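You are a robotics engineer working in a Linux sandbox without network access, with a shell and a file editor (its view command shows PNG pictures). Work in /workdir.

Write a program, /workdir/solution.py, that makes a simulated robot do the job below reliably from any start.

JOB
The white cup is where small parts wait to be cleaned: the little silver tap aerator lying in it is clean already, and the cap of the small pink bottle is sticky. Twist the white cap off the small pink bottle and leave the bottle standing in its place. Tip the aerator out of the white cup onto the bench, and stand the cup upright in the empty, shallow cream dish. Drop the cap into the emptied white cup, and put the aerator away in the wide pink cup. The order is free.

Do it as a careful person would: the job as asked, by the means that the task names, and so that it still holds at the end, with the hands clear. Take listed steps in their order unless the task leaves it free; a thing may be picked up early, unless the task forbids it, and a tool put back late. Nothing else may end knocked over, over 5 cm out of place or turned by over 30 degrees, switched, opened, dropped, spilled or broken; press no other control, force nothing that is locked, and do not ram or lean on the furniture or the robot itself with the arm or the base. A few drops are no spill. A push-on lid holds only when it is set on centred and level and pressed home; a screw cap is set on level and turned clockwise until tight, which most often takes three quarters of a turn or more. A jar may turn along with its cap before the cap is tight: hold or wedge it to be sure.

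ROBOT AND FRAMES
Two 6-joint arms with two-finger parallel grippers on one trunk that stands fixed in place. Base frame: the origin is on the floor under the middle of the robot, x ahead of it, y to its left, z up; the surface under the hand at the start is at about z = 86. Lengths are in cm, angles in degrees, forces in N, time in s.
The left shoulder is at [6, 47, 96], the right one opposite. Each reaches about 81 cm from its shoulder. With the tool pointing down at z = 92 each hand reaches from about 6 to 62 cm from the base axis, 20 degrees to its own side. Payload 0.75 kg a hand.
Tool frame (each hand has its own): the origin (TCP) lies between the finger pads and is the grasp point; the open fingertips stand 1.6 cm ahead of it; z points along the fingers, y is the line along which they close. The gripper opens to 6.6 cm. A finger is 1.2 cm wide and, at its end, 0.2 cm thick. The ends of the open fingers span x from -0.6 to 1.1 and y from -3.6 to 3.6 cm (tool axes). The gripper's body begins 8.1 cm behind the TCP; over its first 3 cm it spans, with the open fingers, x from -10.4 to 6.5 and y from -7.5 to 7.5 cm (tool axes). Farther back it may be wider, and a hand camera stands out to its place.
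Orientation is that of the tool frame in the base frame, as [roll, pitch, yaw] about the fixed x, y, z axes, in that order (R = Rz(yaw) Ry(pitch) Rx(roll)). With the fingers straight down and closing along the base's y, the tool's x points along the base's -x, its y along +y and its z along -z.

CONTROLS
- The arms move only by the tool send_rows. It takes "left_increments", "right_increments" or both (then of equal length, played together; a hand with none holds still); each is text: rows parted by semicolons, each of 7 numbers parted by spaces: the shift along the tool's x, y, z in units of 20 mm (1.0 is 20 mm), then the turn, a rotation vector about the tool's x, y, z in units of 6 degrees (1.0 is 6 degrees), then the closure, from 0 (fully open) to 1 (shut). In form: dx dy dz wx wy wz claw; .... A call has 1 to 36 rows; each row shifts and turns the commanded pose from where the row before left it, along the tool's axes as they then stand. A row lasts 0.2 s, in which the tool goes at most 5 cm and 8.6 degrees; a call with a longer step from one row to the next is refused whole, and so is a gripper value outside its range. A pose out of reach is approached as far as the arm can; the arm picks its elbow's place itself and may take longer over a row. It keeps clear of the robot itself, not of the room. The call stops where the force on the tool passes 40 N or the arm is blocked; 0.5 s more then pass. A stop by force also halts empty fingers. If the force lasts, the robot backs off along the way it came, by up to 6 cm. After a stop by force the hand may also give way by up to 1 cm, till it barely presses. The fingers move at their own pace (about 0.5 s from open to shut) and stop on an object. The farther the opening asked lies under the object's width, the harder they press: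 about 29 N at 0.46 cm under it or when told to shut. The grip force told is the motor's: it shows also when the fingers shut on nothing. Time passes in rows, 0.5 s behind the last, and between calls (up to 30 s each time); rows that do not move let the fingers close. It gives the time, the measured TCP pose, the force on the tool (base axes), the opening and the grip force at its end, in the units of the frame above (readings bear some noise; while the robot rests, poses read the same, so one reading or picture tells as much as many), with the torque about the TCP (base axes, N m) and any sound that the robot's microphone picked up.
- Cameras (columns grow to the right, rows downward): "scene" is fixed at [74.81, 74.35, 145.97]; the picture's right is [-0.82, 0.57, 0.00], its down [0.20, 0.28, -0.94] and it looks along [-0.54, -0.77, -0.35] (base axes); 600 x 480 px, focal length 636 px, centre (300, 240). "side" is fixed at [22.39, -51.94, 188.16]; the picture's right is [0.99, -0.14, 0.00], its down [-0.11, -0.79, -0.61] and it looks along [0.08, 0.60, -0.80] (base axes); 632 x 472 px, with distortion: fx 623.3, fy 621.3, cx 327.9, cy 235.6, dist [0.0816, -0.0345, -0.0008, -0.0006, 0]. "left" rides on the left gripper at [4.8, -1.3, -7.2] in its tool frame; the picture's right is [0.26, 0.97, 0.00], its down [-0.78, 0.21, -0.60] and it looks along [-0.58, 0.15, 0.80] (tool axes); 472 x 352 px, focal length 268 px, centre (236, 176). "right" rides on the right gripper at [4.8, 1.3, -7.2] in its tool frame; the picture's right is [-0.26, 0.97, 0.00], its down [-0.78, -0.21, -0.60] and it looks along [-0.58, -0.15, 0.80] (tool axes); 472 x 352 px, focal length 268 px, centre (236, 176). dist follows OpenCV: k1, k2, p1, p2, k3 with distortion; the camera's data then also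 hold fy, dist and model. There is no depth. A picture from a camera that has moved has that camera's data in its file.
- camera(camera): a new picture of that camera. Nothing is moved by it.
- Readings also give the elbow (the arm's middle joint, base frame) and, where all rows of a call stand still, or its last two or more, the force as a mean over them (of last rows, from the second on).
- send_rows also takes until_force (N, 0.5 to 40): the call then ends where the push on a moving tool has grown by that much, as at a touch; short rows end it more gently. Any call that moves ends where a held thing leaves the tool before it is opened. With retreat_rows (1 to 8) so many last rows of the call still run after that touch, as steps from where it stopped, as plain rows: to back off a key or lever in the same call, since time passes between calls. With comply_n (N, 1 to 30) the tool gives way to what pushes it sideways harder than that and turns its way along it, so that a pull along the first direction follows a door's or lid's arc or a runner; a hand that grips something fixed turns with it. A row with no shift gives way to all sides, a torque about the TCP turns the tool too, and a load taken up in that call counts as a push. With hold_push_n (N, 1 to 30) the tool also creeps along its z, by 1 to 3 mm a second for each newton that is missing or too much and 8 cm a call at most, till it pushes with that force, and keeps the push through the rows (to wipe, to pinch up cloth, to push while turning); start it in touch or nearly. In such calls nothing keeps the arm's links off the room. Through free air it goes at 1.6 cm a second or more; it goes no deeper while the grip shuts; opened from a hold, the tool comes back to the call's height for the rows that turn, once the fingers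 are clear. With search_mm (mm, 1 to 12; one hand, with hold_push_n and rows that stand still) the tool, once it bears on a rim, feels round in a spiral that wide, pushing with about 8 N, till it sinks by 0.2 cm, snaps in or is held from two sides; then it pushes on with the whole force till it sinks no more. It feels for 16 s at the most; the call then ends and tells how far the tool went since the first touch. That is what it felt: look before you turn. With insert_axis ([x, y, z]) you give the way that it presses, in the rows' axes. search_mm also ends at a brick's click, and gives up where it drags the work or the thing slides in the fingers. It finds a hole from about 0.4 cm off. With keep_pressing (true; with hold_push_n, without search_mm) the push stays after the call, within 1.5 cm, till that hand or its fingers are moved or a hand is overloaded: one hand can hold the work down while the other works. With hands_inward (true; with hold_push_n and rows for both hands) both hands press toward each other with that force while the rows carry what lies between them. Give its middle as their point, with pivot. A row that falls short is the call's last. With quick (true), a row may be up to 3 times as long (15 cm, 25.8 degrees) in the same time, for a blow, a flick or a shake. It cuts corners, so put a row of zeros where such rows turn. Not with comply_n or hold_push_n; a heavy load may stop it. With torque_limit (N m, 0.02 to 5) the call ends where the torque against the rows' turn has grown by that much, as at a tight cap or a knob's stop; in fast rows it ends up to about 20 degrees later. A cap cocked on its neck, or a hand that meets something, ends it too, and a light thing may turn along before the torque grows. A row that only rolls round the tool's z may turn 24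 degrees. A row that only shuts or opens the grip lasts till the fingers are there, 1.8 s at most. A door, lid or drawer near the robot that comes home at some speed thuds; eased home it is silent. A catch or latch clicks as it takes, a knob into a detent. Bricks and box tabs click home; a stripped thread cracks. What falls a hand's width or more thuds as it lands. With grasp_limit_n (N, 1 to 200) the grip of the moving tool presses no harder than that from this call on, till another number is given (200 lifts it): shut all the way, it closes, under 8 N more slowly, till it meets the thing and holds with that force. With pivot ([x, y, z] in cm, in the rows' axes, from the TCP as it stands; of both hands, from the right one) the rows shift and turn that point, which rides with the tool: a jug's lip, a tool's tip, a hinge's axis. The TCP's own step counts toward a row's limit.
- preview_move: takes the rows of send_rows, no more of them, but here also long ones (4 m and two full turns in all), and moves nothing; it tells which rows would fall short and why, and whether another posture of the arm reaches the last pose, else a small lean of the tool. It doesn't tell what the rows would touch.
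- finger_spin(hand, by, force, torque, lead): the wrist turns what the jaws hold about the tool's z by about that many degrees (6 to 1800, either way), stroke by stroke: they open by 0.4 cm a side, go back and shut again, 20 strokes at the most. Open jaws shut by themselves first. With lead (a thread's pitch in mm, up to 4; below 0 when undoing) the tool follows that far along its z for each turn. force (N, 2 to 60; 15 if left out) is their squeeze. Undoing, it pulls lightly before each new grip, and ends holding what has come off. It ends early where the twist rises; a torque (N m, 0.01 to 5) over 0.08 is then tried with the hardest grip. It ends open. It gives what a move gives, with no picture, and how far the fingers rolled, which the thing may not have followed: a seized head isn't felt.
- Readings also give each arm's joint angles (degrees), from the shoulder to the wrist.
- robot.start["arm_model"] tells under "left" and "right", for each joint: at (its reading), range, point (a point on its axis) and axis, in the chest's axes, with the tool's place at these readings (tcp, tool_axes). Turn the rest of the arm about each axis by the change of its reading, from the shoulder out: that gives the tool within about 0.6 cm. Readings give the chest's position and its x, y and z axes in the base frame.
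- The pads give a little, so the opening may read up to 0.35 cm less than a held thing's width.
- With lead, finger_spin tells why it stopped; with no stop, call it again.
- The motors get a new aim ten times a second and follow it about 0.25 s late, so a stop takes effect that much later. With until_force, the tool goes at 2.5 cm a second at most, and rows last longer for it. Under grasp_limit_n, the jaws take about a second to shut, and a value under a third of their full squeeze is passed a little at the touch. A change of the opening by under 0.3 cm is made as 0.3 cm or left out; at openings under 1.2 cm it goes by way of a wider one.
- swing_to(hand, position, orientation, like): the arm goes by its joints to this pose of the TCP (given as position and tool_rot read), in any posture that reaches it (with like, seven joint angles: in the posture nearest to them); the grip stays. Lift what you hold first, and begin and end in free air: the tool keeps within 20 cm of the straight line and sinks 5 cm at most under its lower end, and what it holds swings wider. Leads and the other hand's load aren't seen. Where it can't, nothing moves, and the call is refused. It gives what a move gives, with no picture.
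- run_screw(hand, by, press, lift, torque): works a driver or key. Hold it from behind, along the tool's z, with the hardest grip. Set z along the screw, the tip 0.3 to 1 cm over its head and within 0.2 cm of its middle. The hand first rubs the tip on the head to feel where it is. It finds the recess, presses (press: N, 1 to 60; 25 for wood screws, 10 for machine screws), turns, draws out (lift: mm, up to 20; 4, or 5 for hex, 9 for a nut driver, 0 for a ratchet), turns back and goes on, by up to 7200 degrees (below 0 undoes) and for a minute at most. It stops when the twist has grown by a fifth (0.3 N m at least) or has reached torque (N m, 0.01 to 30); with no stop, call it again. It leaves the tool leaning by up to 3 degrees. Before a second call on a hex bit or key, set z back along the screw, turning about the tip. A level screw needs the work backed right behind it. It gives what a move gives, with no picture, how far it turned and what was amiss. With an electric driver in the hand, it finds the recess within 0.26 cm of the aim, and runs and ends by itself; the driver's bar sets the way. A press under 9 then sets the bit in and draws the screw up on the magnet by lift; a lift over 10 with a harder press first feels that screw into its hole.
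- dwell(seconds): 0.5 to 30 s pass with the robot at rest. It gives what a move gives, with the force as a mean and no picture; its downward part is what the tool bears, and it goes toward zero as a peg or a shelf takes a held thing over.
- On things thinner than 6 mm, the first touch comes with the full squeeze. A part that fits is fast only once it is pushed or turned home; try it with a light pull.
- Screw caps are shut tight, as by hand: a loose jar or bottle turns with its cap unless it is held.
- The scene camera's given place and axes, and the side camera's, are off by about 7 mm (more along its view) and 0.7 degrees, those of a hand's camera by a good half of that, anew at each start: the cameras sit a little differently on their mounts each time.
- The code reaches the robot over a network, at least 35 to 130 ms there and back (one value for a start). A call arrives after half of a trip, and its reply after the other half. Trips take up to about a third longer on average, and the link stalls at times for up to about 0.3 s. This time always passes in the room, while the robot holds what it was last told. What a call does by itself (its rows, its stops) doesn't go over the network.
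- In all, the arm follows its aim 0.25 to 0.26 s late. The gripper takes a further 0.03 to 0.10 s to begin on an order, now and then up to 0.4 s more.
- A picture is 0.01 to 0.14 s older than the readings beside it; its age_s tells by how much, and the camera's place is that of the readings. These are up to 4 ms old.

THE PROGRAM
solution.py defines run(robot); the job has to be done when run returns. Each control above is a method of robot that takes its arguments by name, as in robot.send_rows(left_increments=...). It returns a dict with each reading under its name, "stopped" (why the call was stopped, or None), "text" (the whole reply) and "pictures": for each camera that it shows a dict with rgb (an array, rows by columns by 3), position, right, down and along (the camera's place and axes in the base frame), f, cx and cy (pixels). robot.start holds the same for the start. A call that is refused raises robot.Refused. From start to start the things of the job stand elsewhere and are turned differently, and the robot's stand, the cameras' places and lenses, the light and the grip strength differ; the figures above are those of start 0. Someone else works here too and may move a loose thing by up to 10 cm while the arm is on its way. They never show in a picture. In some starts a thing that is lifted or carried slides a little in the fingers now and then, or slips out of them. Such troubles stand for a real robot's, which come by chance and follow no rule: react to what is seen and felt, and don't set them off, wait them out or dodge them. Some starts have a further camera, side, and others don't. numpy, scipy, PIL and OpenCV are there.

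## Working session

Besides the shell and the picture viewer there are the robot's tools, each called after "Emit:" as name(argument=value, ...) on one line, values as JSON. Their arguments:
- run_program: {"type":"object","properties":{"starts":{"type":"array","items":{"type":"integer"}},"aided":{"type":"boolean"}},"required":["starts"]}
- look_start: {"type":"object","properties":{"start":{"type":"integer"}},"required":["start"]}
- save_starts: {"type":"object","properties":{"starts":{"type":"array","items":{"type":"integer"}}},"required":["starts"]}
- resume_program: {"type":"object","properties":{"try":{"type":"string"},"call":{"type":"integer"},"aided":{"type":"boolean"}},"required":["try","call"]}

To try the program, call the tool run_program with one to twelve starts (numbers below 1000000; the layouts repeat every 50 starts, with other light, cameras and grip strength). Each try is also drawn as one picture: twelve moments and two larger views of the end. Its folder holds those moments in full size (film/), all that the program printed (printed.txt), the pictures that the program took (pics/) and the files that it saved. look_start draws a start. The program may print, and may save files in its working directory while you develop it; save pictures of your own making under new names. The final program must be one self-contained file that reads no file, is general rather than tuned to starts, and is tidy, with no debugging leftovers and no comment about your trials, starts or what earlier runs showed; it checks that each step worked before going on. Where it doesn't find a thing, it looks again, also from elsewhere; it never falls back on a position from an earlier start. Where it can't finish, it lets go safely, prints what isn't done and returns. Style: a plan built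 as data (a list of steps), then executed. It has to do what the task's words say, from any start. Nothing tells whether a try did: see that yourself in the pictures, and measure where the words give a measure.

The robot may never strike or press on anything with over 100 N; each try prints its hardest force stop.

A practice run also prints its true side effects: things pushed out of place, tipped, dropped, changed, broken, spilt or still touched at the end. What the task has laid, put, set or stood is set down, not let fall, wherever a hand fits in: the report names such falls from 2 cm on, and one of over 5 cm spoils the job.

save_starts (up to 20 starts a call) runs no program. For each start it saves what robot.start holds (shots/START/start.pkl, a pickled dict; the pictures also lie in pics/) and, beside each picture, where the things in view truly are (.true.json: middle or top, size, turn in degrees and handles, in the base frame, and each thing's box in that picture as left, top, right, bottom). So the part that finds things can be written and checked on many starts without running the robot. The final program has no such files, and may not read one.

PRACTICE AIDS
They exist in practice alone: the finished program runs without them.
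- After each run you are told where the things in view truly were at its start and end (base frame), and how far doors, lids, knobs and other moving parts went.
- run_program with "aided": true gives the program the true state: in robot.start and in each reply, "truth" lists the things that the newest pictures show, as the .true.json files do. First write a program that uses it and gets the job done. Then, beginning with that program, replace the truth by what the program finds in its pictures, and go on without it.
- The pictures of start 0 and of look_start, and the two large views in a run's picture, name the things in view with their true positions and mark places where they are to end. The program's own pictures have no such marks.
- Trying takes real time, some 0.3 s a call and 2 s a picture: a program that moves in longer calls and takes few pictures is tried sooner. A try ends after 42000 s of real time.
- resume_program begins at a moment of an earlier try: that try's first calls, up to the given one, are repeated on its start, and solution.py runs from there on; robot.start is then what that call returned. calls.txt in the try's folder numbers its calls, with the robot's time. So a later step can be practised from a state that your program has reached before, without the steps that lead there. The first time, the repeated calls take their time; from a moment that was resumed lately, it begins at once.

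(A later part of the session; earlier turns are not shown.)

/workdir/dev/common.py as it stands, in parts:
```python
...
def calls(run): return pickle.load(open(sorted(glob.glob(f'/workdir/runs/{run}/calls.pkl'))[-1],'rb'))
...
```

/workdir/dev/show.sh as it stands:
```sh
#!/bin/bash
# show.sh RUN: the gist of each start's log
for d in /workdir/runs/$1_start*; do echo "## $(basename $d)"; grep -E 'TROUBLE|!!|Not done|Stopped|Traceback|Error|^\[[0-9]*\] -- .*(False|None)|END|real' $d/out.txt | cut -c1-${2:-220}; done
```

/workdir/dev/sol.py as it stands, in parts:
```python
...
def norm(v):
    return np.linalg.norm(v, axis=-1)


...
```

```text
truly, parts that move: battery tester spring contact slides from 0 (shut) to 3 (open) mm: -0 at the start, -0 to -0 on the way, -0 at the end; battery tester test button slides from 0 (shut) to 2 (open) mm: -0 at the start, -0 to -0 on the way, -0 at the end; tablet crusher lever turns from -70 (shut) to 8 (open) degrees: -70 at the start, -70 to -70 on the way, -70 at the end; electric toothbrush button slides from 0 (shut) to 2 (open) mm: -0 at the start, -0 to -0 on the way, -0 at the end; roller heater switch turns from -7 (shut) to 7 (open) degrees: -7 at the start, -7 to -7 on the way, -7 at the end; cordless water flosser dial turns from 0 (shut) to 120 (open) degrees: 0 at the start, 0 to 0 on the way, 0 at the end; battery charger switch turns from -7 (shut) to 7 (open) degrees: -7 at the start, -7 to -7 on the way, -7 at the end; batteries drawer slides from 0 (shut) to 370 (open) mm: 0 at the start, 0 to 0 on the way, 0 at the end
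[530] real 1967 cpu 102

start 15: the program ran to its end; ended at 621 s after 407 calls; force stops 0; side effects: none; picture: runs/012_start15/film.png
truly, at the start (base frame, cm): mini rose water bottle middle [35.0, -10.0, 90.0], turned -90.0 degrees; rinsing cup middle [35.5, -22.3, 89.5], turned 43.0 degrees; care bench front strip top [33.0, 2.0, 86.0], turned -90.0 degrees; trinket dish middle [56.4, -20.4, 86.8], turned 19.0 degrees; mini rose water bottle cap middle [35.0, -10.0, 93.7], turned -90.0 degrees; tap aerator middle [35.5, -22.3, 87.1], turned 43.0 degrees; mixing cup middle [43.8, 8.5, 89.0], turned -127.0 degrees; battery tester spring contact middle [30.1, -57.6, 89.0], slid to -0.0 (shut 0.0, open 0.3); tablet crusher lever middle [53.0, -42.6, 94.8], turned to -70.0 degrees (shut -70.0, open 8.0); battery tester middle [33.2, -60.0, 87.8], turned -90.0 degrees; battery tester test button middle [34.8, -63.0, 88.2], slid to -0.0 (shut 0.0, open 0.2); saline pod middle [53.2, 43.5, 86.9], turned -4.0 degrees; tablet crusher middle [53.0, -46.0, 87.6], turned 0.0 degrees; saline pod middle [53.2, 39.9, 86.9], turned -1.0 degrees; calcium tablet middle [51.0, -58.8, 86.7], turned -90.0 degrees; saline pod middle [53.2, 36.3, 86.9], turned -3.0 degrees
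truly, at the end (base frame, cm): mini rose water bottle middle [34.8, -10.5, 90.0], turned -91.0 degrees; rinsing cup middle [56.5, -20.0, 89.9], turned -37.0 degrees; care bench front strip top [33.0, 2.0, 86.0], turned -90.0 degrees; trinket dish middle [56.4, -20.4, 86.8], turned 19.0 degrees; mini rose water bottle cap middle [57.0, -19.6, 87.5], turned -80.0 degrees; tap aerator middle [44.0, 8.4, 87.1], turned 170.0 degrees; mixing cup middle [43.7, 8.5, 89.0], turned -126.0 degrees; battery tester spring contact middle [30.1, -57.6, 89.0], slid to -0.0 (shut 0.0, open 0.3); tablet crusher lever middle [53.0, -42.6, 94.8], turned to -70.0 degrees (shut -70.0, open 8.0); battery tester middle [33.2, -60.0, 87.8], turned -90.0 degrees; battery tester test button middle [34.8, -63.0, 88.2], slid to -0.0 (shut 0.0, open 0.2); tablet crusher middle [53.0, -46.0, 87.6], turned 0.0 degrees; saline pod middle [53.2, 43.5, 86.9], turned -4.0 degrees; saline pod middle [53.2, 39.9, 86.9], turned -1.0 degrees; calcium tablet middle [51.0, -58.8, 86.7], turned -90.0 degrees; rechargeable battery middle [51.0, -33.0, 86.7], turned -105.0 degrees
truly, parts that move: battery tester spring contact slides from 0 (shut) to 3 (open) mm: -0 at the start, -0 to -0 on the way, -0 at the end; tablet crusher lever turns from -70 (shut) to 8 (open) degrees: -70 at the start, -70 to -70 on the way, -70 at the end; battery tester test button slides from 0 (shut) to 2 (open) mm: -0 at the start, -0 to -0 on the way, -0 at the end; electric toothbrush button slides from 0 (shut) to 2 (open) mm: -0 at the start, -0 to -0 on the way, -0 at the end; roller heater lid turns from 0 (shut) to 105 (open) degrees: -0 at the start, -0 to -0 on the way, -0 at the end; roller heater switch turns from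 -7 (shut) to 7 (open) degrees: -7 at the start, -7 to -7 on the way, -7 at the end; nebuliser chamber lid turns from 0 (shut) to 105 (open) degrees: -0 at the start, -0 to -0 on the way, -0 at the end; cordless water flosser dial turns from 0 (shut) to 120 (open) degrees: 0 at the start, 0 to 0 on the way, 0 at the end
[407] real 1553 cpu 73

start 16: the program ran to its end; ended at 726 s after 441 calls; force stops 0; side effects: none; picture: runs/012_start16/film.png
truly, at the start (base frame, cm): mini rose water bottle middle [35.0, -5.0, 90.0], turned -90.0 degrees; rinsing cup middle [41.4, -32.2, 89.5], turned -101.0 degrees; care bench front strip top [33.0, 7.0, 86.0], turned -90.0 degrees; trinket dish middle [45.3, -17.3, 86.8], turned 14.0 degrees; mini rose water bottle cap middle [35.0, -5.0, 93.7], turned -90.0 degrees; tap aerator middle [41.4, -32.2, 87.1], turned -101.0 degrees; mixing cup middle [38.0, 21.1, 89.0], turned 64.0 degrees; battery tester spring contact middle [30.1, -52.6, 89.0], slid to -0.0 (shut 0.0, open 0.3); battery tester middle [33.2, -55.0, 87.8], turned -90.0 degrees; battery tester test button middle [34.8, -58.0, 88.2], slid to -0.0 (shut 0.0, open 0.2); tablet crusher lever middle [53.0, -37.6, 94.8], turned to -70.0 degrees (shut -70.0, open 8.0); calcium tablet middle [51.0, -53.8, 86.7], turned -90.0 degrees; saline pod middle [53.2, 48.5, 86.9], turned -4.0 degrees; saline pod middle [53.2, 44.9, 86.9], turned -1.0 degrees; calcium tablet middle [51.0, -57.0, 86.7], turned -90.0 degrees; saline pod middle [53.2, 41.3, 86.9], turned -3.0 degrees
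truly, at the end (base frame, cm): mini rose water bottle middle [34.8, -5.1, 90.0], turned -90.0 degrees; rinsing cup middle [45.8, -17.2, 89.9], turned 8.0 degrees; care bench front strip top [33.0, 7.0, 86.0], turned -90.0 degrees; trinket dish middle [45.3, -17.3, 86.8], turned 14.0 degrees; tap aerator middle [37.9, 21.4, 87.1], turned -80.0 degrees; mixing cup middle [37.9, 21.1, 89.0], turned 62.0 degrees; battery tester spring contact middle [30.1, -52.6, 89.0], slid to -0.0 (shut 0.0, open 0.3); battery tester middle [33.2, -55.0, 87.8], turned -90.0 degrees; battery tester test button middle [34.8, -58.0, 88.2], slid to -0.0 (shut 0.0, open 0.2); tablet crusher lever middle [53.0, -37.6, 94.8], turned to -70.0 degrees (shut -70.0, open 8.0); calcium tablet middle [51.0, -53.8, 86.7], turned -90.0 degrees; saline pod middle [53.2, 48.5, 86.9], turned -4.0 degrees; saline pod middle [53.2, 44.9, 86.9], turned -1.0 degrees; calcium tablet middle [51.0, -57.0, 86.7], turned -90.0 degrees; saline pod middle [53.2, 41.3, 86.9], turned -3.0 degrees; tablet dish middle [51.0, -57.0, 86.6], turned -90.0 degrees
truly, parts that move: battery tester spring contact slides from 0 (shut) to 3 (open) mm: -0 at the start, -0 to -0 on the way, -0 at the end; battery tester test button slides from 0 (shut) to 2 (open) mm: -0 at the start, -0 to -0 on the way, -0 at the end; tablet crusher lever turns from -70 (shut) to 8 (open) degrees: -70 at the start, -70 to -70 on the way, -70 at the end; electric toothbrush button slides from 0 (shut) to 2 (open) mm: -0 at the start, -0 to -0 on the way, -0 at the end; roller heater lid turns from 0 (shut) to 105 (open) degrees: -0 at the start, -0 to -0 on the way, -0 at the end; roller heater switch turns from -7 (shut) to 7 (open) degrees: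 -7 at the start, -7 to -7 on the way, -7 at the end; cordless water flosser dial turns from 0 (shut) to 120 (open) degrees: 0 at the start, 0 to 0 on the way, 0 at the end; battery charger switch turns from -7 (shut) to 7 (open) degrees: -7 at the start, -7 to -7 on the way, -7 at the end
[441] real 1840 cpu 90

start 17: the program ran to its end; ended at 677 s after 439 calls; force stops 0; side effects: none; picture: runs/012_start17/film.png
truly, at the start (base frame, cm): mini rose water bottle middle [40.0, -5.0, 90.0], turned -90.0 degrees; rinsing cup middle [29.3, -11.1, 89.5], turned -15.0 degrees; care bench front strip top [38.0, 7.0, 86.0], turned -90.0 degrees; trinket dish middle [50.8, -16.3, 86.8], turned -81.0 degrees; mini rose water bottle cap middle [40.0, -5.0, 93.7], turned -90.0 degrees; mixing cup middle [42.4, 7.5, 89.0], turned 178.0 degrees; battery tester middle [38.2, -55.0, 87.8], turned -90.0 degrees; battery tester test button middle [39.8, -58.0, 88.2], slid to -0.0 (shut 0.0, open 0.2); tablet crusher lever middle [58.0, -37.6, 94.8], turned to -70.0 degrees (shut -70.0, open 8.0); calcium tablet middle [56.0, -53.8, 86.7], turned -90.0 degrees; saline pod middle [58.2, 48.5, 86.9], turned -4.0 degrees; saline pod middle [58.2, 44.9, 86.9], turned -1.0 degrees; calcium tablet middle [56.0, -57.0, 86.7], turned -90.0 degrees; saline pod middle [58.2, 41.3, 86.9], turned -3.0 degrees; tablet dish middle [56.0, -57.0, 86.6], turned -90.0 degrees; saline pod tray middle [58.0, 43.0, 86.9], turned -87.0 degrees
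truly, at the end (base frame, cm): mini rose water bottle middle [40.0, -5.3, 90.0], turned -90.0 degrees; rinsing cup middle [49.8, -15.6, 89.9], turned -143.0 degrees; care bench front strip top [38.0, 7.0, 86.0], turned -90.0 degrees; trinket dish middle [50.8, -16.3, 86.8], turned -81.0 degrees; tap aerator middle [42.8, 7.6, 87.1], turned -34.0 degrees; mixing cup middle [42.4, 7.6, 89.0], turned 178.0 degrees; battery tester spring contact middle [35.1, -52.6, 89.0], slid to -0.0 (shut 0.0, open 0.3); battery tester middle [38.2, -55.0, 87.8], turned -90.0 degrees; battery tester test button middle [39.8, -58.0, 88.2], slid to -0.0 (shut 0.0, open 0.2); tablet crusher lever middle [58.0, -37.6, 94.8], turned to -70.0 degrees (shut -70.0, open 8.0); calcium tablet middle [56.0, -53.8, 86.7], turned -90.0 degrees; saline pod middle [58.2, 48.5, 86.9], turned -4.0 degrees; saline pod middle [58.2, 44.9, 86.9], turned -1.0 degrees; calcium tablet middle [56.0, -57.0, 86.7], turned -90.0 degrees; saline pod middle [58.2, 41.3, 86.9], turned -3.0 degrees; tablet dish middle [56.0, -57.0, 86.6], turned -90.0 degrees
truly, parts that move: battery tester test button slides from 0 (shut) to 2 (open) mm: -0 at the start, -0 to -0 on the way, -0 at the end; tablet crusher lever turns from -70 (shut) to 8 (open) degrees: -70 at the start, -70 to -70 on the way, -70 at the end; electric toothbrush button slides from 0 (shut) to 2 (open) mm: -0 at the start, -0 to -0 on the way, -0 at the end; roller heater switch turns from -7 (shut) to 7 (open) degrees: -7 at the start, -7 to -7 on the way, -7 at the end; roller heater lid turns from 0 (shut) to 105 (open) degrees: -0 at the start, -0 to -0 on the way, -0 at the end; battery tester spring contact slides from 0 (shut) to 3 (open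) mm: -0 at the start, -0 to -0 on the way, -0 at the end; cordless water flosser dial turns from 0 (shut) to 120 (open) degrees: 0 at the start, 0 to 0 on the way, 0 at the end; battery charger switch turns from -7 (shut) to 7 (open) degrees: -7 at the start, -7 to -7 on the way, -7 at the end
[439] real 1701 cpu 76

start 18: the program ran to its end; ended at 647 s after 451 calls; force stops 0; side effects: none; picture: runs/012_start18/film.png
truly, at the start (base frame, cm): mini rose water bottle middle [40.0, 0.0, 90.0], turned -90.0 degrees; rinsing cup middle [36.0, -22.7, 89.5], turned 32.0 degrees; care bench front strip top [38.0, 12.0, 86.0], turned -90.0 degrees; trinket dish middle [57.6, -7.9, 86.8], turned 179.0 degrees; mini rose water bottle cap middle [40.0, 0.0, 93.7], turned -90.0 degrees; mixing cup middle [44.2, 8.6, 89.0], turned -177.0 degrees; battery tester spring contact middle [35.1, -47.6, 89.0], slid to -0.0 (shut 0.0, open 0.3); battery tester test button middle [39.8, -53.0, 88.2], slid to -0.0 (shut 0.0, open 0.2); battery tester middle [38.2, -50.0, 87.8], turned -90.0 degrees; tablet crusher lever middle [58.0, -32.6, 94.8], turned to -70.0 degrees (shut -70.0, open 8.0); calcium tablet middle [56.0, -48.8, 86.7], turned -90.0 degrees; calcium tablet middle [56.0, -52.0, 86.7], turned -90.0 degrees; tablet dish middle [56.0, -52.0, 86.6], turned -90.0 degrees; calcium tablet middle [56.0, -55.2, 86.7], turned -90.0 degrees; saline pod middle [58.2, 46.3, 86.9], turned -3.0 degrees; saline pod middle [58.2, 49.9, 86.9], turned -1.0 degrees
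truly, at the end (base frame, cm): mini rose water bottle middle [39.9, 0.0, 90.0], turned -93.0 degrees; rinsing cup middle [57.5, -7.5, 89.9], turned 0.0 degrees; care bench front strip top [38.0, 12.0, 86.0], turned -90.0 degrees; trinket dish middle [57.6, -7.9, 86.8], turned 179.0 degrees; tap aerator middle [43.5, 7.8, 87.1], turned -84.0 degrees; mixing cup middle [44.1, 8.7, 89.0], turned -177.0 degrees; battery tester test button middle [39.8, -53.0, 88.2], slid to -0.0 (shut 0.0, open 0.2); battery tester middle [38.2, -50.0, 87.8], turned -90.0 degrees; tablet crusher lever middle [58.0, -32.6, 94.8], turned to -70.0 degrees (shut -70.0, open 8.0); calcium tablet middle [56.0, -48.8, 86.7], turned -90.0 degrees; calcium tablet middle [56.0, -52.0, 86.7], turned -90.0 degrees; tablet dish middle [56.0, -52.0, 86.6], turned -90.0 degrees; calcium tablet middle [56.0, -55.2, 86.7], turned -90.0 degrees; saline pod middle [58.2, 46.3, 86.9], turned -3.0 degrees; saline pod middle [58.2, 49.9, 86.9], turned -1.0 degrees; saline pod middle [58.2, 42.7, 86.9], turned -1.0 degrees
truly, parts that move: battery tester spring contact slides from 0 (shut) to 3 (open) mm: -0 at the start, -0 to -0 on the way, -0 at the end; battery tester test button slides from 0 (shut) to 2 (open) mm: -0 at the start, -0 to -0 on the way, -0 at the end; tablet crusher lever turns from -70 (shut) to 8 (open) degrees: -70 at the start, -70 to -70 on the way, -70 at the end; electric toothbrush button slides from 0 (shut) to 2 (open) mm: -0 at the start, -0 to -0 on the way, -0 at the end; roller heater lid turns from 0 (shut) to 105 (open) degrees: -0 at the start, -0 to -0 on the way, -0 at the end; roller heater switch turns from -7 (shut) to 7 (open) degrees: -7 at the start, -7 to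 -7 on the way, -7 at the end; cordless water flosser dial turns from 0 (shut) to 120 (open) degrees: 0 at the start, 0 to 0 on the way, 0 at the end; battery charger switch turns from -7 (shut) to 7 (open) degrees: -7 at the start, -7 to -7 on the way, -7 at the end
[451] real 1622 cpu 71

start 19: the program ran to its end; ended at 669 s after 427 calls; force stops 1, the hardest at 40 N; side effects: none; picture: runs/012_start19/film.png
truly, at the start (base frame, cm): mini rose water bottle middle [35.0, 0.0, 90.0], turned -90.0 degrees; rinsing cup middle [24.5, -24.4, 89.5], turned -121.0 degrees; care bench front strip top [33.0, 12.0, 86.0], turned -90.0 degrees; trinket dish middle [46.2, -10.0, 86.8], turned 171.0 degrees; mini rose water bottle cap middle [35.0, 0.0, 93.7], turned -90.0 degrees; tap aerator middle [24.5, -24.4, 87.1], turned -121.0 degrees; mixing cup middle [30.5, 17.6, 89.0], turned 15.0 degrees; battery tester spring contact middle [30.1, -47.6, 89.0], slid to -0.0 (shut 0.0, open 0.3); battery tester test button middle [34.8, -53.0, 88.2], slid to -0.0 (shut 0.0, open 0.2); battery tester middle [33.2, -50.0, 87.8], turned -90.0 degrees; tablet crusher lever middle [53.0, -32.6, 94.8], turned to -70.0 degrees (shut -70.0, open 8.0); calcium tablet middle [51.0, -48.8, 86.7], turned -90.0 degrees; calcium tablet middle [51.0, -52.0, 86.7], turned -90.0 degrees; tablet dish middle [51.0, -52.0, 86.6], turned -90.0 degrees; calcium tablet middle [51.0, -55.2, 86.7], turned -90.0 degrees; saline pod middle [53.2, 46.3, 86.9], turned -3.0 degrees
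truly, at the end (base frame, cm): mini rose water bottle middle [34.9, -0.4, 90.0], turned -91.0 degrees; rinsing cup middle [46.8, -10.1, 89.9], turned -22.0 degrees; care bench front strip top [33.0, 12.0, 86.0], turned -90.0 degrees; trinket dish middle [46.2, -10.0, 86.8], turned 171.0 degrees; tap aerator middle [30.6, 17.5, 87.1], turned 58.0 degrees; mixing cup middle [30.3, 17.5, 89.0], turned 15.0 degrees; battery tester spring contact middle [30.1, -47.6, 89.0], slid to -0.0 (shut 0.0, open 0.3); battery tester test button middle [34.8, -53.0, 88.2], slid to -0.0 (shut 0.0, open 0.2); battery tester middle [33.2, -50.0, 87.8], turned -90.0 degrees; tablet crusher lever middle [53.0, -32.6, 94.8], turned to -70.0 degrees (shut -70.0, open 8.0); calcium tablet middle [51.0, -48.8, 86.7], turned -90.0 degrees; calcium tablet middle [51.0, -52.0, 86.7], turned -90.0 degrees; tablet dish middle [51.0, -52.0, 86.6], turned -90.0 degrees; calcium tablet middle [51.0, -55.2, 86.7], turned -90.0 degrees; saline pod middle [53.2, 46.3, 86.9], turned -3.0 degrees; saline pod middle [53.2, 49.9, 86.9], turned -1.0 degrees
truly, parts that move: battery tester spring contact slides from 0 (shut) to 3 (open) mm: -0 at the start, -0 to -0 on the way, -0 at the end; battery tester test button slides from 0 (shut) to 2 (open) mm: -0 at the start, -0 to -0 on the way, -0 at the end; tablet crusher lever turns from -70 (shut) to 8 (open) degrees: -70 at the start, -70 to -70 on the way, -70 at the end; electric toothbrush button slides from 0 (shut) to 2 (open) mm: -0 at the start, -0 to -0 on the way, -0 at the end; roller heater lid turns from 0 (shut) to 105 (open) degrees: -0 at the start, -0 to -0 on the way, -0 at the end; roller heater switch turns from -7 (shut) to 7 (open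) degrees: -7 at the start, -7 to -7 on the way, -7 at the end; cordless water flosser dial turns from 0 (shut) to 120 (open) degrees: 0 at the start, 0 to 0 on the way, 0 at the end; battery charger switch turns from -7 (shut) to 7 (open) degrees: -7 at the start, -7 to -7 on the way, -7 at the end
[427] real 1687 cpu 81
```

```bash
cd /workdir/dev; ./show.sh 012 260
```

```text
## 012_start10
[186] !! send_rows stopped in row 8 (left hand): the force on the tool passed its limit at 40 N (the readings are from after the stop); the commanded pose is now the measured one None None | clock: 358.6 left_position: [31.86, -2.97, 96.05] left_tool_rot: [-17
[186] TROUBLE the left arm was stopped: stopped in row 8 (left hand): the force on the tool passed its limit at 40 N (the readings are from after the stop); the commanded pose is now the measured one
[191] -- lies_in ['aerator'] False
[194] !! send_rows stopped in row 6 (left hand): the force on the tool passed its limit at 40 N (the readings are from after the stop); the commanded pose is now the measured one None None | clock: 376.1 left_position: [32.33, -2.71, 97.42] left_tool_rot: [-17
[194] TROUBLE the left arm was stopped: stopped in row 6 (left hand): the force on the tool passed its limit at 40 N (the readings are from after the stop); the commanded pose is now the measured one
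[199] -- lies_in ['aerator'] False
[202] !! send_rows stopped in row 5 (left hand): the force on the tool passed its limit at 40 N (the readings are from after the stop); the commanded pose is now the measured one None None | clock: 393.4 left_position: [32.8, -2.37, 98.59] left_tool_rot: [-175
[202] TROUBLE the left arm was stopped: stopped in row 5 (left hand): the force on the tool passed its limit at 40 N (the readings are from after the stop); the commanded pose is now the measured one
[207] -- lies_in ['aerator'] False
[210] !! send_rows stopped in row 7 (left hand): the force on the tool passed its limit at 40 N (the readings are from after the stop); the commanded pose is now the measured one None None | clock: 411.0 left_position: [33.34, -1.67, 99.57] left_tool_rot: [-17
[210] TROUBLE the left arm was stopped: stopped in row 7 (left hand): the force on the tool passed its limit at 40 N (the readings are from after the stop); the commanded pose is now the measured one
[215] -- lies_in ['aerator'] False
[478] END white cup [62.3, -18.3, 89.9] yaw 85.0 tilt 0 @478; cap [63.2, -17.8, 87.5] yaw -75.0 tilt 0 @478; aerator [37.5, 3.1, 87.1] yaw -102.0 tilt 180 @478;
[478] real 1862 cpu 105
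## 012_start11
[406] END white cup [49.0, -14.3, 89.9] yaw -114.0 tilt 0 @406; cap [49.1, -14.2, 87.5] yaw 132.0 tilt 0 @406; aerator [36.4, 7.4, 87.5] yaw 125.0 tilt 90 @406;
[406] real 1611 cpu 78
## 012_start12
[394] END white cup [57.1, -17.0, 89.9] yaw -6.0 tilt 0 @394; cap [57.6, -16.4, 87.5] yaw 139.0 tilt 0 @394; aerator [39.5, 17.4, 87.1] yaw 157.0 tilt 180 @394;
[394] real 1521 cpu 74
## 012_start13
[394] END white cup [60.8, -18.2, 89.9] yaw 64.0 tilt 0 @394; cap [61.2, -18.2, 87.5] yaw 103.0 tilt 0 @394; aerator [37.2, 20.9, 87.1] yaw 72.0 tilt 180 @394;
[394] real 1563 cpu 75
## 012_start14
[235] -- lies_in ['aerator'] False
[334] TROUBLE the aerator is nowhere to be seen
[530] END white cup [56.3, -21.2, 89.9] yaw 25.0 tilt 0 @530; cap [56.1, -22.2, 87.8] yaw -126.0 tilt 88 @530; aerator [50.9, -0.7, 87.6] yaw 28.0 tilt 90 @530;
[530] real 1967 cpu 102
## 012_start15
[407] END white cup [56.5, -20.0, 89.9] yaw -37.0 tilt 0 @407; cap [57.0, -19.6, 87.5] yaw -80.0 tilt 0 @407; aerator [44.0, 8.4, 87.1] yaw 170.0 tilt 0 @407;
[407] real 1553 cpu 73
## 012_start16
[441] END white cup [45.8, -17.2, 89.9] yaw 8.0 tilt 0 @441; cap [45.9, -17.2, 87.5] yaw -20.0 tilt 0 @441; aerator [37.9, 21.4, 87.1] yaw -80.0 tilt 180 @441;
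[441] real 1840 cpu 90
## 012_start17
[277] !! swing_to None None it found no way there; nothing moved | 
[277] TROUBLE swing_to was refused: it found no way there; nothing moved
[439] END white cup [49.8, -15.6, 89.9] yaw -143.0 tilt 0 @439; cap [49.7, -15.8, 87.5] yaw 147.0 tilt 0 @439; aerator [42.8, 7.6, 87.1] yaw -34.0 tilt 180 @439;
[439] real 1701 cpu 76
## 012_start18
[451] END white cup [57.5, -7.5, 89.9] yaw 0.0 tilt 0 @451; cap [57.7, -8.5, 87.8] yaw -67.0 tilt 88 @451; aerator [43.5, 7.8, 87.1] yaw -84.0 tilt 180 @451;
[451] real 1622 cpu 71
## 012_start19
[270] !! send_rows stopped in row 4 (right hand): the force on the tool passed its limit at 40 N (the readings are from after the stop); the commanded pose is now the measured one None None | clock: 484.4 left_position: [35.15, 1.48, 91.32] left_tool_rot: [-16
[270] TROUBLE the right arm was stopped: stopped in row 4 (right hand): the force on the tool passed its limit at 40 N (the readings are from after the stop); the commanded pose is now the measured one
[285] -- is_uncapped [] False
[427] END white cup [46.8, -10.1, 89.9] yaw -22.0 tilt 0 @427; cap [47.3, -10.1, 87.5] yaw -91.0 tilt 0 @427; aerator [30.6, 17.5, 87.1] yaw 58.0 tilt 0 @427;
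[427] real 1687 cpu 81
## 012_start8
[383] END white cup [53.5, -22.5, 89.9] yaw 139.0 tilt 0 @383; cap [53.5, -22.5, 87.5] yaw 139.0 tilt 0 @383; aerator [45.6, -0.7, 87.1] yaw -16.0 tilt 0 @383;
[383] real 1485 cpu 73
## 012_start9
[390] END white cup [53.0, -20.7, 89.9] yaw -13.0 tilt 0 @390; cap [54.1, -20.7, 87.5] yaw 79.0 tilt 0 @390; aerator [46.9, 6.0, 87.1] yaw -25.0 tilt 180 @390;
[390] real 1537 cpu 82
```

```bash
cd /workdir/runs; cut -c1-200 012_start10/out.txt | grep -v TROUBLE | sed -n 8,75p
```

```text
[71]   locate white cup 3 views [ 40.39 -23.2   86.  ] [1.26] err [0.09 0.3  0.  ] tilt 0 @71
[74]  grasp 5.42 14.1 miss [ 0.05 -0.   -0.07]
[75]  plan right: tip the white cup room 1.7 q [  12.   19.  114. -107.  -51. -108.] at [ 45.1 -23.4  90.3]
[95]   locate aerator 3 views [ 40.55 -27.07  86.  ] [1.05] err [-0.05  0.23  0.  ] tilt 180 @95
[95] -- is_tipped_out [] True
[95] == stand_cup
[95]  plan right: stand the white cup in the dish room 1.6 q [ 33.  35.  94.  57. -26. -48.] at [ 62.1 -18.6  91. ]
[108]   locate dish 3 views [ 62.24 -18.11  86.  ] [0.64] err [-0.16  0.39  0.  ] tilt 0 @108
[111]  let go white cup at [ 62.36 -18.12  89.84] w 5.42
[117]   locate white cup 3 views [ 62.26 -18.01  86.4 ] [1.31] err [-0.04  0.29  0.  ] tilt 0 @117
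[122]   locate dish 4 views [ 62.22 -18.16  86.  ] [0.56] err [-0.18  0.34  0.  ] tilt 0 @122
[122] -- stands_in_dish [] True
[126]   locate aerator 3 views [ 40.47 -27.16  86.  ] [0.92] err [-0.13  0.14  0.  ] tilt 180 @126
[126] == pick_up right aerator
[126]  plan right: pick up the aerator room 1.9 q [ 29.  15. 105.  -0.  59. 147.] at [ 40.3 -27.5  88. ]
[142]   locate aerator 4 views [ 40.56 -27.06  86.  ] [1.06] err [-0.04  0.24  0.  ] tilt 180 @142
[153]  grasp 2.2 13.0 miss [-0.08 -0.15 -0.13]
[154] == set_down
[154]  plan right: set down the aerator room 1.5 q [60. 36. 71. -0. 73. 27.] at [31.5 -2.7 87.9]
[161]  let go aerator at [31.01 -3.   86.75] w 2.2
[164] == pick_up left aerator
[164]  plan left: pick up the aerator room 2.0 q [ 64.  47.  51.  -0.  81. 125.] at [31.2 -2.7 88.1]
[176]   locate aerator 4 views [31.29 -2.96 86.  ] [1.18] err [-0.11  0.14  0.  ] tilt 180 @176
[181]  grasp 2.24 13.8 miss [ 0.01 -0.01 -0.21]
[182] == put_in left pink cup
[182]  plan left: reach into the pink cup room 4.2 q [  55.   40.   59.   -0.   80. -154.] at [37.2  3.5 90.5]
[186] !! send_rows stopped in row 8 (left hand): the force on the tool passed its limit at 40 N (the readings are from after the stop); the commanded pose is now the measured one None None | clock: 35
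[186] == recover
[191] -- lies_in ['aerator'] False
[191] == put_in left pink cup
[191]  plan left: reach into the pink cup room 4.2 q [  55.   40.   59.   -0.   80. -154.] at [37.2  3.5 90.5]
[194] !! send_rows stopped in row 6 (left hand): the force on the tool passed its limit at 40 N (the readings are from after the stop); the commanded pose is now the measured one None None | clock: 37
[194] == recover
[199] -- lies_in ['aerator'] False
[199] == put_in left pink cup
[199]  plan left: reach into the pink cup room 4.2 q [  55.   40.   59.   -0.   80. -154.] at [37.2  3.5 90.5]
[202] !! send_rows stopped in row 5 (left hand): the force on the tool passed its limit at 40 N (the readings are from after the stop); the commanded pose is now the measured one None None | clock: 39
[202] == recover
[207] -- lies_in ['aerator'] False
[207] == put_in left pink cup
[207]  plan left: reach into the pink cup room 4.2 q [  55.   40.   59.   -0.   80. -154.] at [37.2  3.5 90.5]
[210] !! send_rows stopped in row 7 (left hand): the force on the tool passed its limit at 40 N (the readings are from after the stop); the commanded pose is now the measured one None None | clock: 41
[210] == recover
[215] -- lies_in ['aerator'] False
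[215] == set_down
[215]  plan left: set down the aerator room 1.5 q [ 64.  42.  60.  -4.  74. 101.] at [31.3 -1.3 87.9]
[220]  let go aerator at [30.97 -1.56 86.81] w 2.2
[223] == uncap
[223] == hold_bottle
[223]  plan left: hold the bottle room 0.9 q [ 75.  52.  67.  86. -59. -62.] at [39.2 -9.6 91.3]
[240]   locate bottle 3 views [39.81 -9.79 86.  ] [1.21] err [-0.19  0.21  0.2 ] tilt 0 @240
[247]  grasp 2.62 29.2 miss [-0.   -0.03 -0.1 ]
[249]  plan right: turn the cap room 0.9 q [47. 32. 65. -0. 84. 24.] at [40.2 -9.7 95.1]
[261]  grasp 1.99 29.3 miss [ 0.02  0.11 -0.01]
[278]  grasp 1.99 29.0 miss [ 0.11 -0.08  0.06]
[281]   loose False 1.99 cap [39.9, -10.5, 94.7] yaw 91.0 tilt 1 @281 bottle [40.0, -10.5, 90.8] yaw -88.0 tilt 1 @281
[289]  grasp 1.99 29.1 miss [ 0.04 -0.19 -0.05]
[292]   loose False 1.93 cap [39.7, -10.6, 94.4] yaw -180.0 tilt 1 @292 bottle [39.8, -10.6, 90.4] yaw -88.0 tilt 1 @292
[302]  grasp 1.99 28.9 miss [-0.09 -0.12  0.18]
[305]   loose True 1.99 cap [39.9, -10.3, 95.5] yaw -90.0 tilt 1 @305 bottle [39.9, -10.3, 90.0] yaw -88.0 tilt 1 @305
[314]   locate bottle 3 views [ 39.78 -10.2   86.  ] [0.81] err [-0.22  0.1   0.2 ] tilt 0 @314
[314] -- is_uncapped [] True
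[314] == put_in right white cup
[314]  plan right: reach into the white cup room 2.9 q [27. 40. 58.  2. 53. -7.] at [ 62.3 -18.   94. ]
[330]   locate white cup 4 views [ 62.18 -18.2   86.4 ] [1.03] err [-0.12  0.1   0.  ] tilt 0 @330
[334]  let go cap at [ 62.57 -17.78  92.68] w 1.99
[344]   locate white cup 4 views [ 62.21 -18.16  86.4 ] [0.78] err [-0.09  0.14  0.  ] tilt 0 @344
[348]   look_into white cup 0.48
```

```bash
cd /workdir/dev; cat tr.py; cat rp.py; cat t23.py; cat common.py
```

```text
# tr.py run name from to : truth trace of a thing with the arms' readings
import sys; from common import *
run,name,a,b=sys.argv[1],sys.argv[2],int(sys.argv[3]),int(sys.argv[4])
st,cs=calls(run); last=None
for k in range(a,min(b,len(cs))+1):
    n,kw,r=cs[k-1]
    t=[(t['centre'],t['yaw'],t['tilt']) for t in r.get('truth',[]) if t['name'].endswith(name)]
    arm=sys.argv[5] if len(sys.argv)>5 else None
    line=(t, (np.round(r[arm+'_position'],2).tolist(),r[arm+'_finger_gap']) if arm and arm+'_position' in r else '')
    if line!=last and (t or line[1]): print(k,n[:6],''.join(x[0] for x in kw if 'incr' in x),r.get('clock'),*line)
    last=line
"""replay a logged run offline with the current sources"""
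from off import *
from common import pics
class Done(BaseException): pass
class Replay:
    class Refused(Exception): pass
    def __init__(s,run,upto=None):
        s.start,s.cs=calls(run); s.k=0; s.upto=upto or len(s.cs)
    def __getattr__(s,name):
        if name.startswith('_'): raise AttributeError(name)
        def call(**kw):
            if s.k>=s.upto or s.cs[s.k][0]!=name: raise Done(s.k)
            s.k+=1; r=s.cs[s.k-1][2]
            if 'refused' in r: raise s.Refused(r['refused'])
            return r
        return call
NAMES={WHITE_CUP:'rinsing cup',PINK_CUP:'mixing cup',BOTTLE:'mini rose water bottle',DISH:'trinket dish',CAP:'mini rose water bottle cap',AERATOR:'tap aerator'}
def surveyed(run):
    """job after the survey, plus a function giving the developed view of any camera call"""
    rp=Replay(run); job=Job(rp)
    import io,contextlib
    with contextlib.redirect_stdout(io.StringIO()): job.survey()
    job.after=rp.k
    def at(n):
        for nm,kw,r in rp.cs[:n]:
            if 'left_position' in r: job.robot.reading=r
    def view(n):
        at(n); rp.k=n-1; v=job.scout.eyes.shoot(rp.cs[n-1][1]['camera']); v.n=n; v.name=rp.cs[n-1][1]['camera']; return v
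    def true(kind,n):
        ts=[t for r in [rp.start]+[c[2] for c in rp.cs[:n]] for t in r.get('truth',[]) if t['name']==NAMES[kind]]
        return ts[-1] if ts else None
    groups=[]
    for n,c,p in pics(run):
        if n>job.after:
            if groups and groups[-1][-1]==n-1: groups[-1].append(n)
            else: groups.append([n])
    job.at=at; job.true=true; job.groups=groups
    return job,view
# commanded joints rebuilt from the rows, against the measured ones
from off import *
def track(run,name):
    st,cs=calls(run); arm=Arm(Link(Stub(st)),name); cmd=arm.read_pose; out={}
    for k,(n,kw,r) in enumerate(cs,1):
        if 'left_position' not in r: continue
        arm.robot.reading=r; rows=0
        if n=='swing_to' and kw['hand']==name: cmd=Pose(np.array(kw['position']),Rotation.from_euler('xyz',kw['orientation'],degrees=True).as_matrix()); rows=-1
        if name+'_increments' in kw:
            for row in kw[name+'_increments'].split(';'):
                v=np.array(row.split(),float); cmd=Pose(cmd.p+cmd.R@v[:3]*2,cmd.R@rot(v[3:6]*6)); rows+=1
            if r['stopped']: cmd=arm.read_pose
        out[k]=(rows,arm.solve(cmd,arm.is_flipped(arm.q)),arm.q,arm.weight(arm.q),r['clock'],cmd,arm.read_pose)
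    return out
if __name__=='__main__':
    T=track(sys.argv[1],sys.argv[2]); last=None
    for k,(rows,qc,q,w,t,c,p) in T.items():
        if int(sys.argv[3])<=k<=int(sys.argv[4]) and last is not None: print(k,rows,'dcmd',(qc-last[0])[:3],'dq',(q-last[1])[:3],'cmd-q',(qc-q)[:3],'w',w[1:3],'z %.2f'%p.p[2])
        last=qc,q
import pickle, json, glob, os, numpy as np, cv2
def load(s):
    d=pickle.load(open(f'/workdir/shots/{s}/start.pkl','rb'))
    T={}
    for f in glob.glob(f'/workdir/shots/{s}/pics/*.true.json'):
        for t in json.load(open(f))['things']:
            T.setdefault(t['name'],t)
    return d,T
def sheet(ims,cols,name,scale=1):
    h=max(i.shape[0] for i in ims); w=max(i.shape[1] for i in ims)
    rows=(len(ims)+cols-1)//cols
    S=np.zeros((rows*h,cols*w,3),np.uint8)
    for k,i in enumerate(ims):
        S[k//cols*h:k//cols*h+i.shape[0],k%cols*w:k%cols*w+i.shape[1]]=i
    if scale!=1: S=cv2.resize(S,None,fx=scale,fy=scale,interpolation=cv2.INTER_AREA if scale<1 else cv2.INTER_CUBIC)
    cv2.imwrite('/workdir/view/'+name,S[...,::-1])
def log(run): return pickle.load(open(glob.glob(f'/workdir/runs/{run}*/log.pkl')[0],'rb'))
def proj(p,P):
    P=np.asarray(P,float)-p['position']
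    z=P@p['along']; x=P@p['right']/z; y=P@p['down']/z
    if 'dist' in p:
        k1,k2,p1,p2,k3=p['dist']; r=x*x+y*y; g=1+k1*r+k2*r*r+k3*r**3
        x,y=x*g+2*p1*x*y+p2*(r+2*x*x), y*g+p1*(r+2*y*y)+2*p2*x*y
    return np.stack([p['cx']+p['f']*x,p['cy']+p.get('fy',p['f'])*y],-1)
def ring(c,r,z,n=60):
    a=np.linspace(0,2*np.pi,n); return np.stack([c[0]+r*np.cos(a),c[1]+r*np.sin(a),np.full(n,z)],1)
def poly(im,uv,col=(0,255,0),s=1):
    uv=np.clip(uv,-5000,5000)
    cv2.polylines(im,[np.round((uv*s-0.5)*16).astype(np.int32)],False,col,1,cv2.LINE_AA,4)
def calls(run): return pickle.load(open(sorted(glob.glob(f'/workdir/runs/{run}/calls.pkl'))[-1],'rb'))
def pics(run):
    return [(i+1,kw['camera'],r['pictures'][kw['camera']]) for i,(n,kw,r) in enumerate(calls(run)[1]) if n=='camera']
```

```bash
cd /workdir/dev; cat > t31.py <<'E'
# forces around calls
import sys; from common import *
np.set_printoptions(precision=1,suppress=True,linewidth=200)
run,arm,a,b=sys.argv[1],sys.argv[2],int(sys.argv[3]),int(sys.argv[4])
st,cs=calls(run)
for k in range(a,b+1):
    n,kw,r=cs[k-1]
    if arm+'_position' not in r: continue
    rows=len(kw.get(arm+'_increments','').split(';')) if arm+'_increments' in kw else 0
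    print(k,n[:6],rows,r['clock'],np.array(r[arm+'_position']),'F',np.array(r[arm+'_ft_force']),'%.0f'%np.linalg.norm(r[arm+'_ft_force']),'q',np.array(r[arm+'_joint angles'])[[0,1,3,4,5,6]],'gap',r[arm+'_finger_gap'],'STOP' if r['stopped'] else '')
E
python3 t31.py 012_start10 left 176 216; python3 - <<'E'
import sys; sys.path.insert(0,'/workdir/dev')
from common import *
st,cs=calls('012_start10')
print(cs[185][1]); print(cs[185][2]['text'][:1500])
E
```

```text
177 send_r 1 334.4 [31.  -3.3 93.2] F [-4.8  8.2 -3.3] 10 q [ 63.6  45.8  43.2   0.   89.4 125. ] gap 4.2 
178 send_r 6 336.2 [31.3 -3.3 88.8] F [ 2.6 -5.9  7. ] 10 q [ 63.3  46.9  49.5   0.   82.1 124.8] gap 4.2 
179 send_r 1 336.9 [31.3 -3.3 88.8] F [-1.8  4.2 -3.7] 6 q [ 63.3  46.9  49.6  -0.1  82.  124.8] gap 4.2 
180 send_r 3 338.1 [31.4 -3.4 88.1] F [ 4.2 -5.7  6.7] 10 q [ 63.3  47.3  50.3  -0.1  80.7 124.8] gap 4.2 
181 send_r 1 339.9 [31.3 -3.3 87.7] F [ 2.9 -7.   7. ] 10 q [ 63.3  47.6  50.3   0.   80.8 124.8] gap 2.24 
182 send_r 4 341.4 [31.3 -3.2 90.7] F [-1.6  2.1 -9.7] 10 q [ 63.3  46.6  46.6   0.   85.6 124.8] gap 2.24 
183 send_r 0 349.9 [31.4 -3.4 91.2] F [ 2.7 -6.  -5.2] 8 q [ 63.3  46.3  46.2   0.   85.7 124.8] gap 2.2 
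184 send_r 0 355.7 [31.4 -3.4 91.4] F [ 4.3 -9.4 -3.6] 11 q [ 63.3  46.1  46.1   0.   85.8 124.8] gap 2.2 
185 swing_ 0 356.5 [31.4 -3.4 91.4] F [ 4.2 -9.5 -3.8] 11 q [ 63.3  46.1  46.1   0.   85.8 124.8] gap 2.2 
186 send_r 24 358.6 [31.9 -3.  96. ] F [ 4.  -7.3  2.6] 9 q [ 62.6  46.7  36.    0.   95.7 105.5] gap 2.2 STOP
187 send_r 0 360.6 [31.9 -3.  96. ] F [ 3.2 -4.3  2.5] 6 q [ 62.6  46.7  36.    0.   95.6 105.6] gap 2.2 
188 send_r 0 361.4 [31.9 -3.  96. ] F [ 2.6 -5.1  2.6] 6 q [ 62.6  46.7  36.    0.   95.6 105.6] gap 2.2 
189 send_r 1 362.1 [31.8 -3.  96. ] F [ 3.2 -4.3  2.8] 6 q [ 62.6  46.7  36.1   0.   95.6 105.6] gap 2.2 
190 send_r 0 365.8 [31.8 -3.  96. ] F [ 1.3 -3.   1.4] 4 q [ 62.7  46.7  36.1   0.   95.6 105.6] gap 2.2 
191 swing_ 0 366.6 [31.8 -3.  96. ] F [ 1.  -1.7  2.3] 3 q [ 62.7  46.7  36.1   0.   95.6 105.6] gap 2.2 
192 send_r 0 373.7 [31.8 -3.  96. ] F [ 1.  -0.9  1.9] 2 q [ 62.7  46.7  36.1   0.   95.5 105.6] gap 2.2 
193 swing_ 0 374.5 [31.8 -3.  96. ] F [-0.2 -1.8  0. ] 2 q [ 62.7  46.7  36.1   0.   95.5 105.6] gap 2.2 
194 send_r 21 376.1 [32.3 -2.7 97.4] F [ 10.6 -19.9   8.5] 24 q [62.  45.1 36.5  0.1 95.2 84.1] gap 2.2 STOP
195 send_r 0 378.1 [32.3 -2.7 97.4] F [  8.5 -15.6   6.9] 19 q [62.1 45.1 36.6  0.1 95.2 84.1] gap 2.2 
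196 send_r 0 378.9 [32.3 -2.7 97.4] F [ 2.9 -5.7  2. ] 7 q [62.1 45.1 36.6  0.1 95.2 84.1] gap 2.2 
197 send_r 1 379.7 [32.3 -2.7 97.4] F [ 0.9 -1.4  0.5] 2 q [62.1 45.1 36.6  0.1 95.1 84.1] gap 2.2 
198 send_r 0 383.3 [32.3 -2.7 97.4] F [ 0.  -0.4 -0.2] 0 q [62.1 45.1 36.6  0.1 95.1 84.1] gap 2.2 
199 swing_ 0 384.1 [32.3 -2.7 97.4] F [ 0.9 -0.8  0.3] 1 q [62.1 45.1 36.6  0.1 95.1 84.1] gap 2.2 
200 send_r 0 391.2 [32.3 -2.7 97.4] F [0.3 0.6 0.8] 1 q [62.1 45.1 36.6  0.1 95.1 84.1] gap 2.2 
201 swing_ 0 392.0 [32.3 -2.7 97.4] F [ 0.9 -1.1  0.8] 2 q [62.1 45.1 36.6  0.1 95.1 84.1] gap 2.2 
202 send_r 20 393.4 [32.8 -2.4 98.6] F [ 10.4 -18.8   7.7] 23 q [61.4 43.4 37.4  0.2 94.6 67.8] gap 2.2 STOP
203 send_r 0 395.4 [32.8 -2.4 98.5] F [  8.4 -15.    7.6] 19 q [61.5 43.4 37.5  0.2 94.5 68. ] gap 2.2 
204 send_r 0 396.2 [32.8 -2.4 98.5] F [  8.2 -14.5   6.3] 18 q [61.5 43.4 37.5  0.2 94.5 68. ] gap 2.2 
205 send_r 1 397.0 [32.8 -2.4 98.5] F [  7.1 -13.3   5.8] 16 q [61.5 43.4 37.5  0.2 94.5 68. ] gap 2.2 
206 send_r 0 400.6 [32.8 -2.4 98.5] F [ 6.4 -9.2  3.2] 12 q [61.5 43.4 37.6  0.2 94.5 68. ] gap 2.2 
207 swing_ 0 401.5 [32.8 -2.4 98.5] F [ 5.4 -8.4  2.9] 10 q [61.5 43.4 37.6  0.2 94.4 68. ] gap 2.2 
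208 send_r 0 408.3 [32.7 -2.4 98.5] F [ 2.6 -4.   1.5] 5 q [61.5 43.4 37.7  0.2 94.4 68. ] gap 2.2 
209 swing_ 0 409.1 [32.7 -2.4 98.5] F [ 3.3 -5.1  1.3] 6 q [61.5 43.3 37.7  0.2 94.4 68. ] gap 2.2 
210 send_r 36 411.0 [33.3 -1.7 99.6] F [-5.5 13.  -5.5] 15 q [60.6 41.4 39.2  0.1 93.9 36.1] gap 2.2 STOP
211 send_r 0 413.0 [33.3 -1.7 99.6] F [-5.2 10.2 -4.7] 12 q [60.7 41.4 39.2  0.1 93.9 36.4] gap 2.2 
212 send_r 0 413.8 [33.3 -1.7 99.6] F [-4.4  9.7 -4.4] 12 q [60.7 41.4 39.1  0.1 93.9 36.4] gap 2.2 
213 send_r 1 414.6 [33.3 -1.7 99.6] F [-3.8  9.  -3.6] 10 q [60.7 41.4 39.1  0.1 93.9 36.4] gap 2.2 
214 send_r 0 418.6 [33.3 -1.7 99.7] F [-2.2  5.6 -3. ] 7 q [60.7 41.4 39.   0.1 93.9 36.4] gap 2.2 
215 swing_ 0 419.5 [33.3 -1.7 99.7] F [-2.9  5.9 -1.7] 7 q [60.7 41.4 39.   0.1 93.9 36.4] gap 2.2 
216 send_r 10 422.6 [31.1 -2.4 93.2] F [ 11.1 -20.8   0.4] 24 q [ 64.3  39.7  54.5  -3.7  80.8 100.3] gap 2.2 
{'left_increments': '-0.0322 0.0467 0.3088 -0.3604 -0.2504 -0.0002 1.0000; 0.0019 -0.0039 -0.9887 -0.0002 -0.0001 -0.0005 1.0000; -0.0839 -0.0117 -0.5295 0.0002 -0.0011 0.4741 1.0000; -0.1266 0.0074 -0.7907 0.2110 0.1136 0.9854 1.0000; -0.0761 -0.0525 -0.3594 0.1346 0.0536 0.9896 1.0000; -0.0890 -0.0213 -0.0132 0.0111 0.0007 0.9898 1.0000; -0.0935 -0.0001 -0.0131 0.0000 -0.0025 0.9898 1.0000; -0.0929 0.0100 -0.0131 -0.0002 -0.0025 0.9898 1.0000; -0.0912 0.0200 -0.0130 -0.0005 -0.0025 0.9898 1.0000; -0.0885 0.0298 -0.0129 -0.0008 -0.0024 0.9898 1.0000; -0.0847 0.0392 -0.0128 -0.0010 -0.0023 0.9898 1.0000; -0.0799 0.0482 -0.0127 -0.0013 -0.0022 0.9898 1.0000; -0.0742 0.0566 -0.0126 -0.0015 -0.0020 0.9898 1.0000; -0.0676 0.0643 -0.0125 -0.0017 -0.0019 0.9898 1.0000; -0.0602 0.0712 -0.0124 -0.0019 -0.0017 0.9898 1.0000; -0.0521 0.0773 -0.0124 -0.0021 -0.0015 0.9898 1.0000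; -0.0433 0.0825 -0.0123 -0.0022 -0.0012 0.9898 1.0000; -0.0341 0.0866 -0.0122 -0.0023 -0.0010 0.9898 1.0000; -0.0245 0.0898 -0.0121 -0.0024 -0.0007 0.9898 1.0000; -0.0146 0.0919 -0.0120 -0.0025 -0.0005 0.9898 1.0000; -0.0045 0.0929 -0.0119 -0.0025 -0.0002 0.9898 1.0000; 0.0056 0.0928 -0.0118 -0.0025 0.0001 0.9898 1.0000; 0.0156 0.0916 -0.0117 -0.0025 0.0004 0.9898 1.0000; 0.0255 0.0893 -0.0117 -0.0025 0.0006 0.9898 1.0000'}
clock: 358.6
left_position: [31.86, -2.97, 96.05]
left_tool_rot: [-178.5, -0.4, -137.1]
left_ft_force: [4.0, -7.3, 2.6]
left_wrist_torque: [0.35, 0.15, 0.01]
left_finger_gap: 2.2
left_grasp_force: 13.8
left_joint angles: [62.6, 46.7, 0.0, 36.0, 0.0, 95.7, 105.5]
left_elbow: [17.89, 24.0, 112.18]
right_position: [41.89, -24.27, 110.66]
right_tool_rot: [141.9, -56.6, 143.7]
right_ft_force: [-3.3, 0.8, -1.2]
right_wrist_torque: [0.13, -0.03, -0.05]
right_finger_gap: 6.61
right_grasp_force: 0.0
right_joint angles: [7.3, 7.9, 0.0, 92.9, 64.2, 88.2, 56.7]
right_elbow: [15.92, -45.7, 124.91]
left joints allow a turn about the tool's z of: [280.0, -70.0]
chest position: [-0.0, -0.01, 96.02]
chest axes: [[1.0, 0.0, 0.0], [0.0, 1.0, 0.0], [0.0, 0.0, 1.0]]
stops so far: 1, the hardest at 40 N
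stopped in row 8 (left hand): the force on the tool passed its limit at 40 N (the readings are from after the stop); the commanded pose is now the measured one
```

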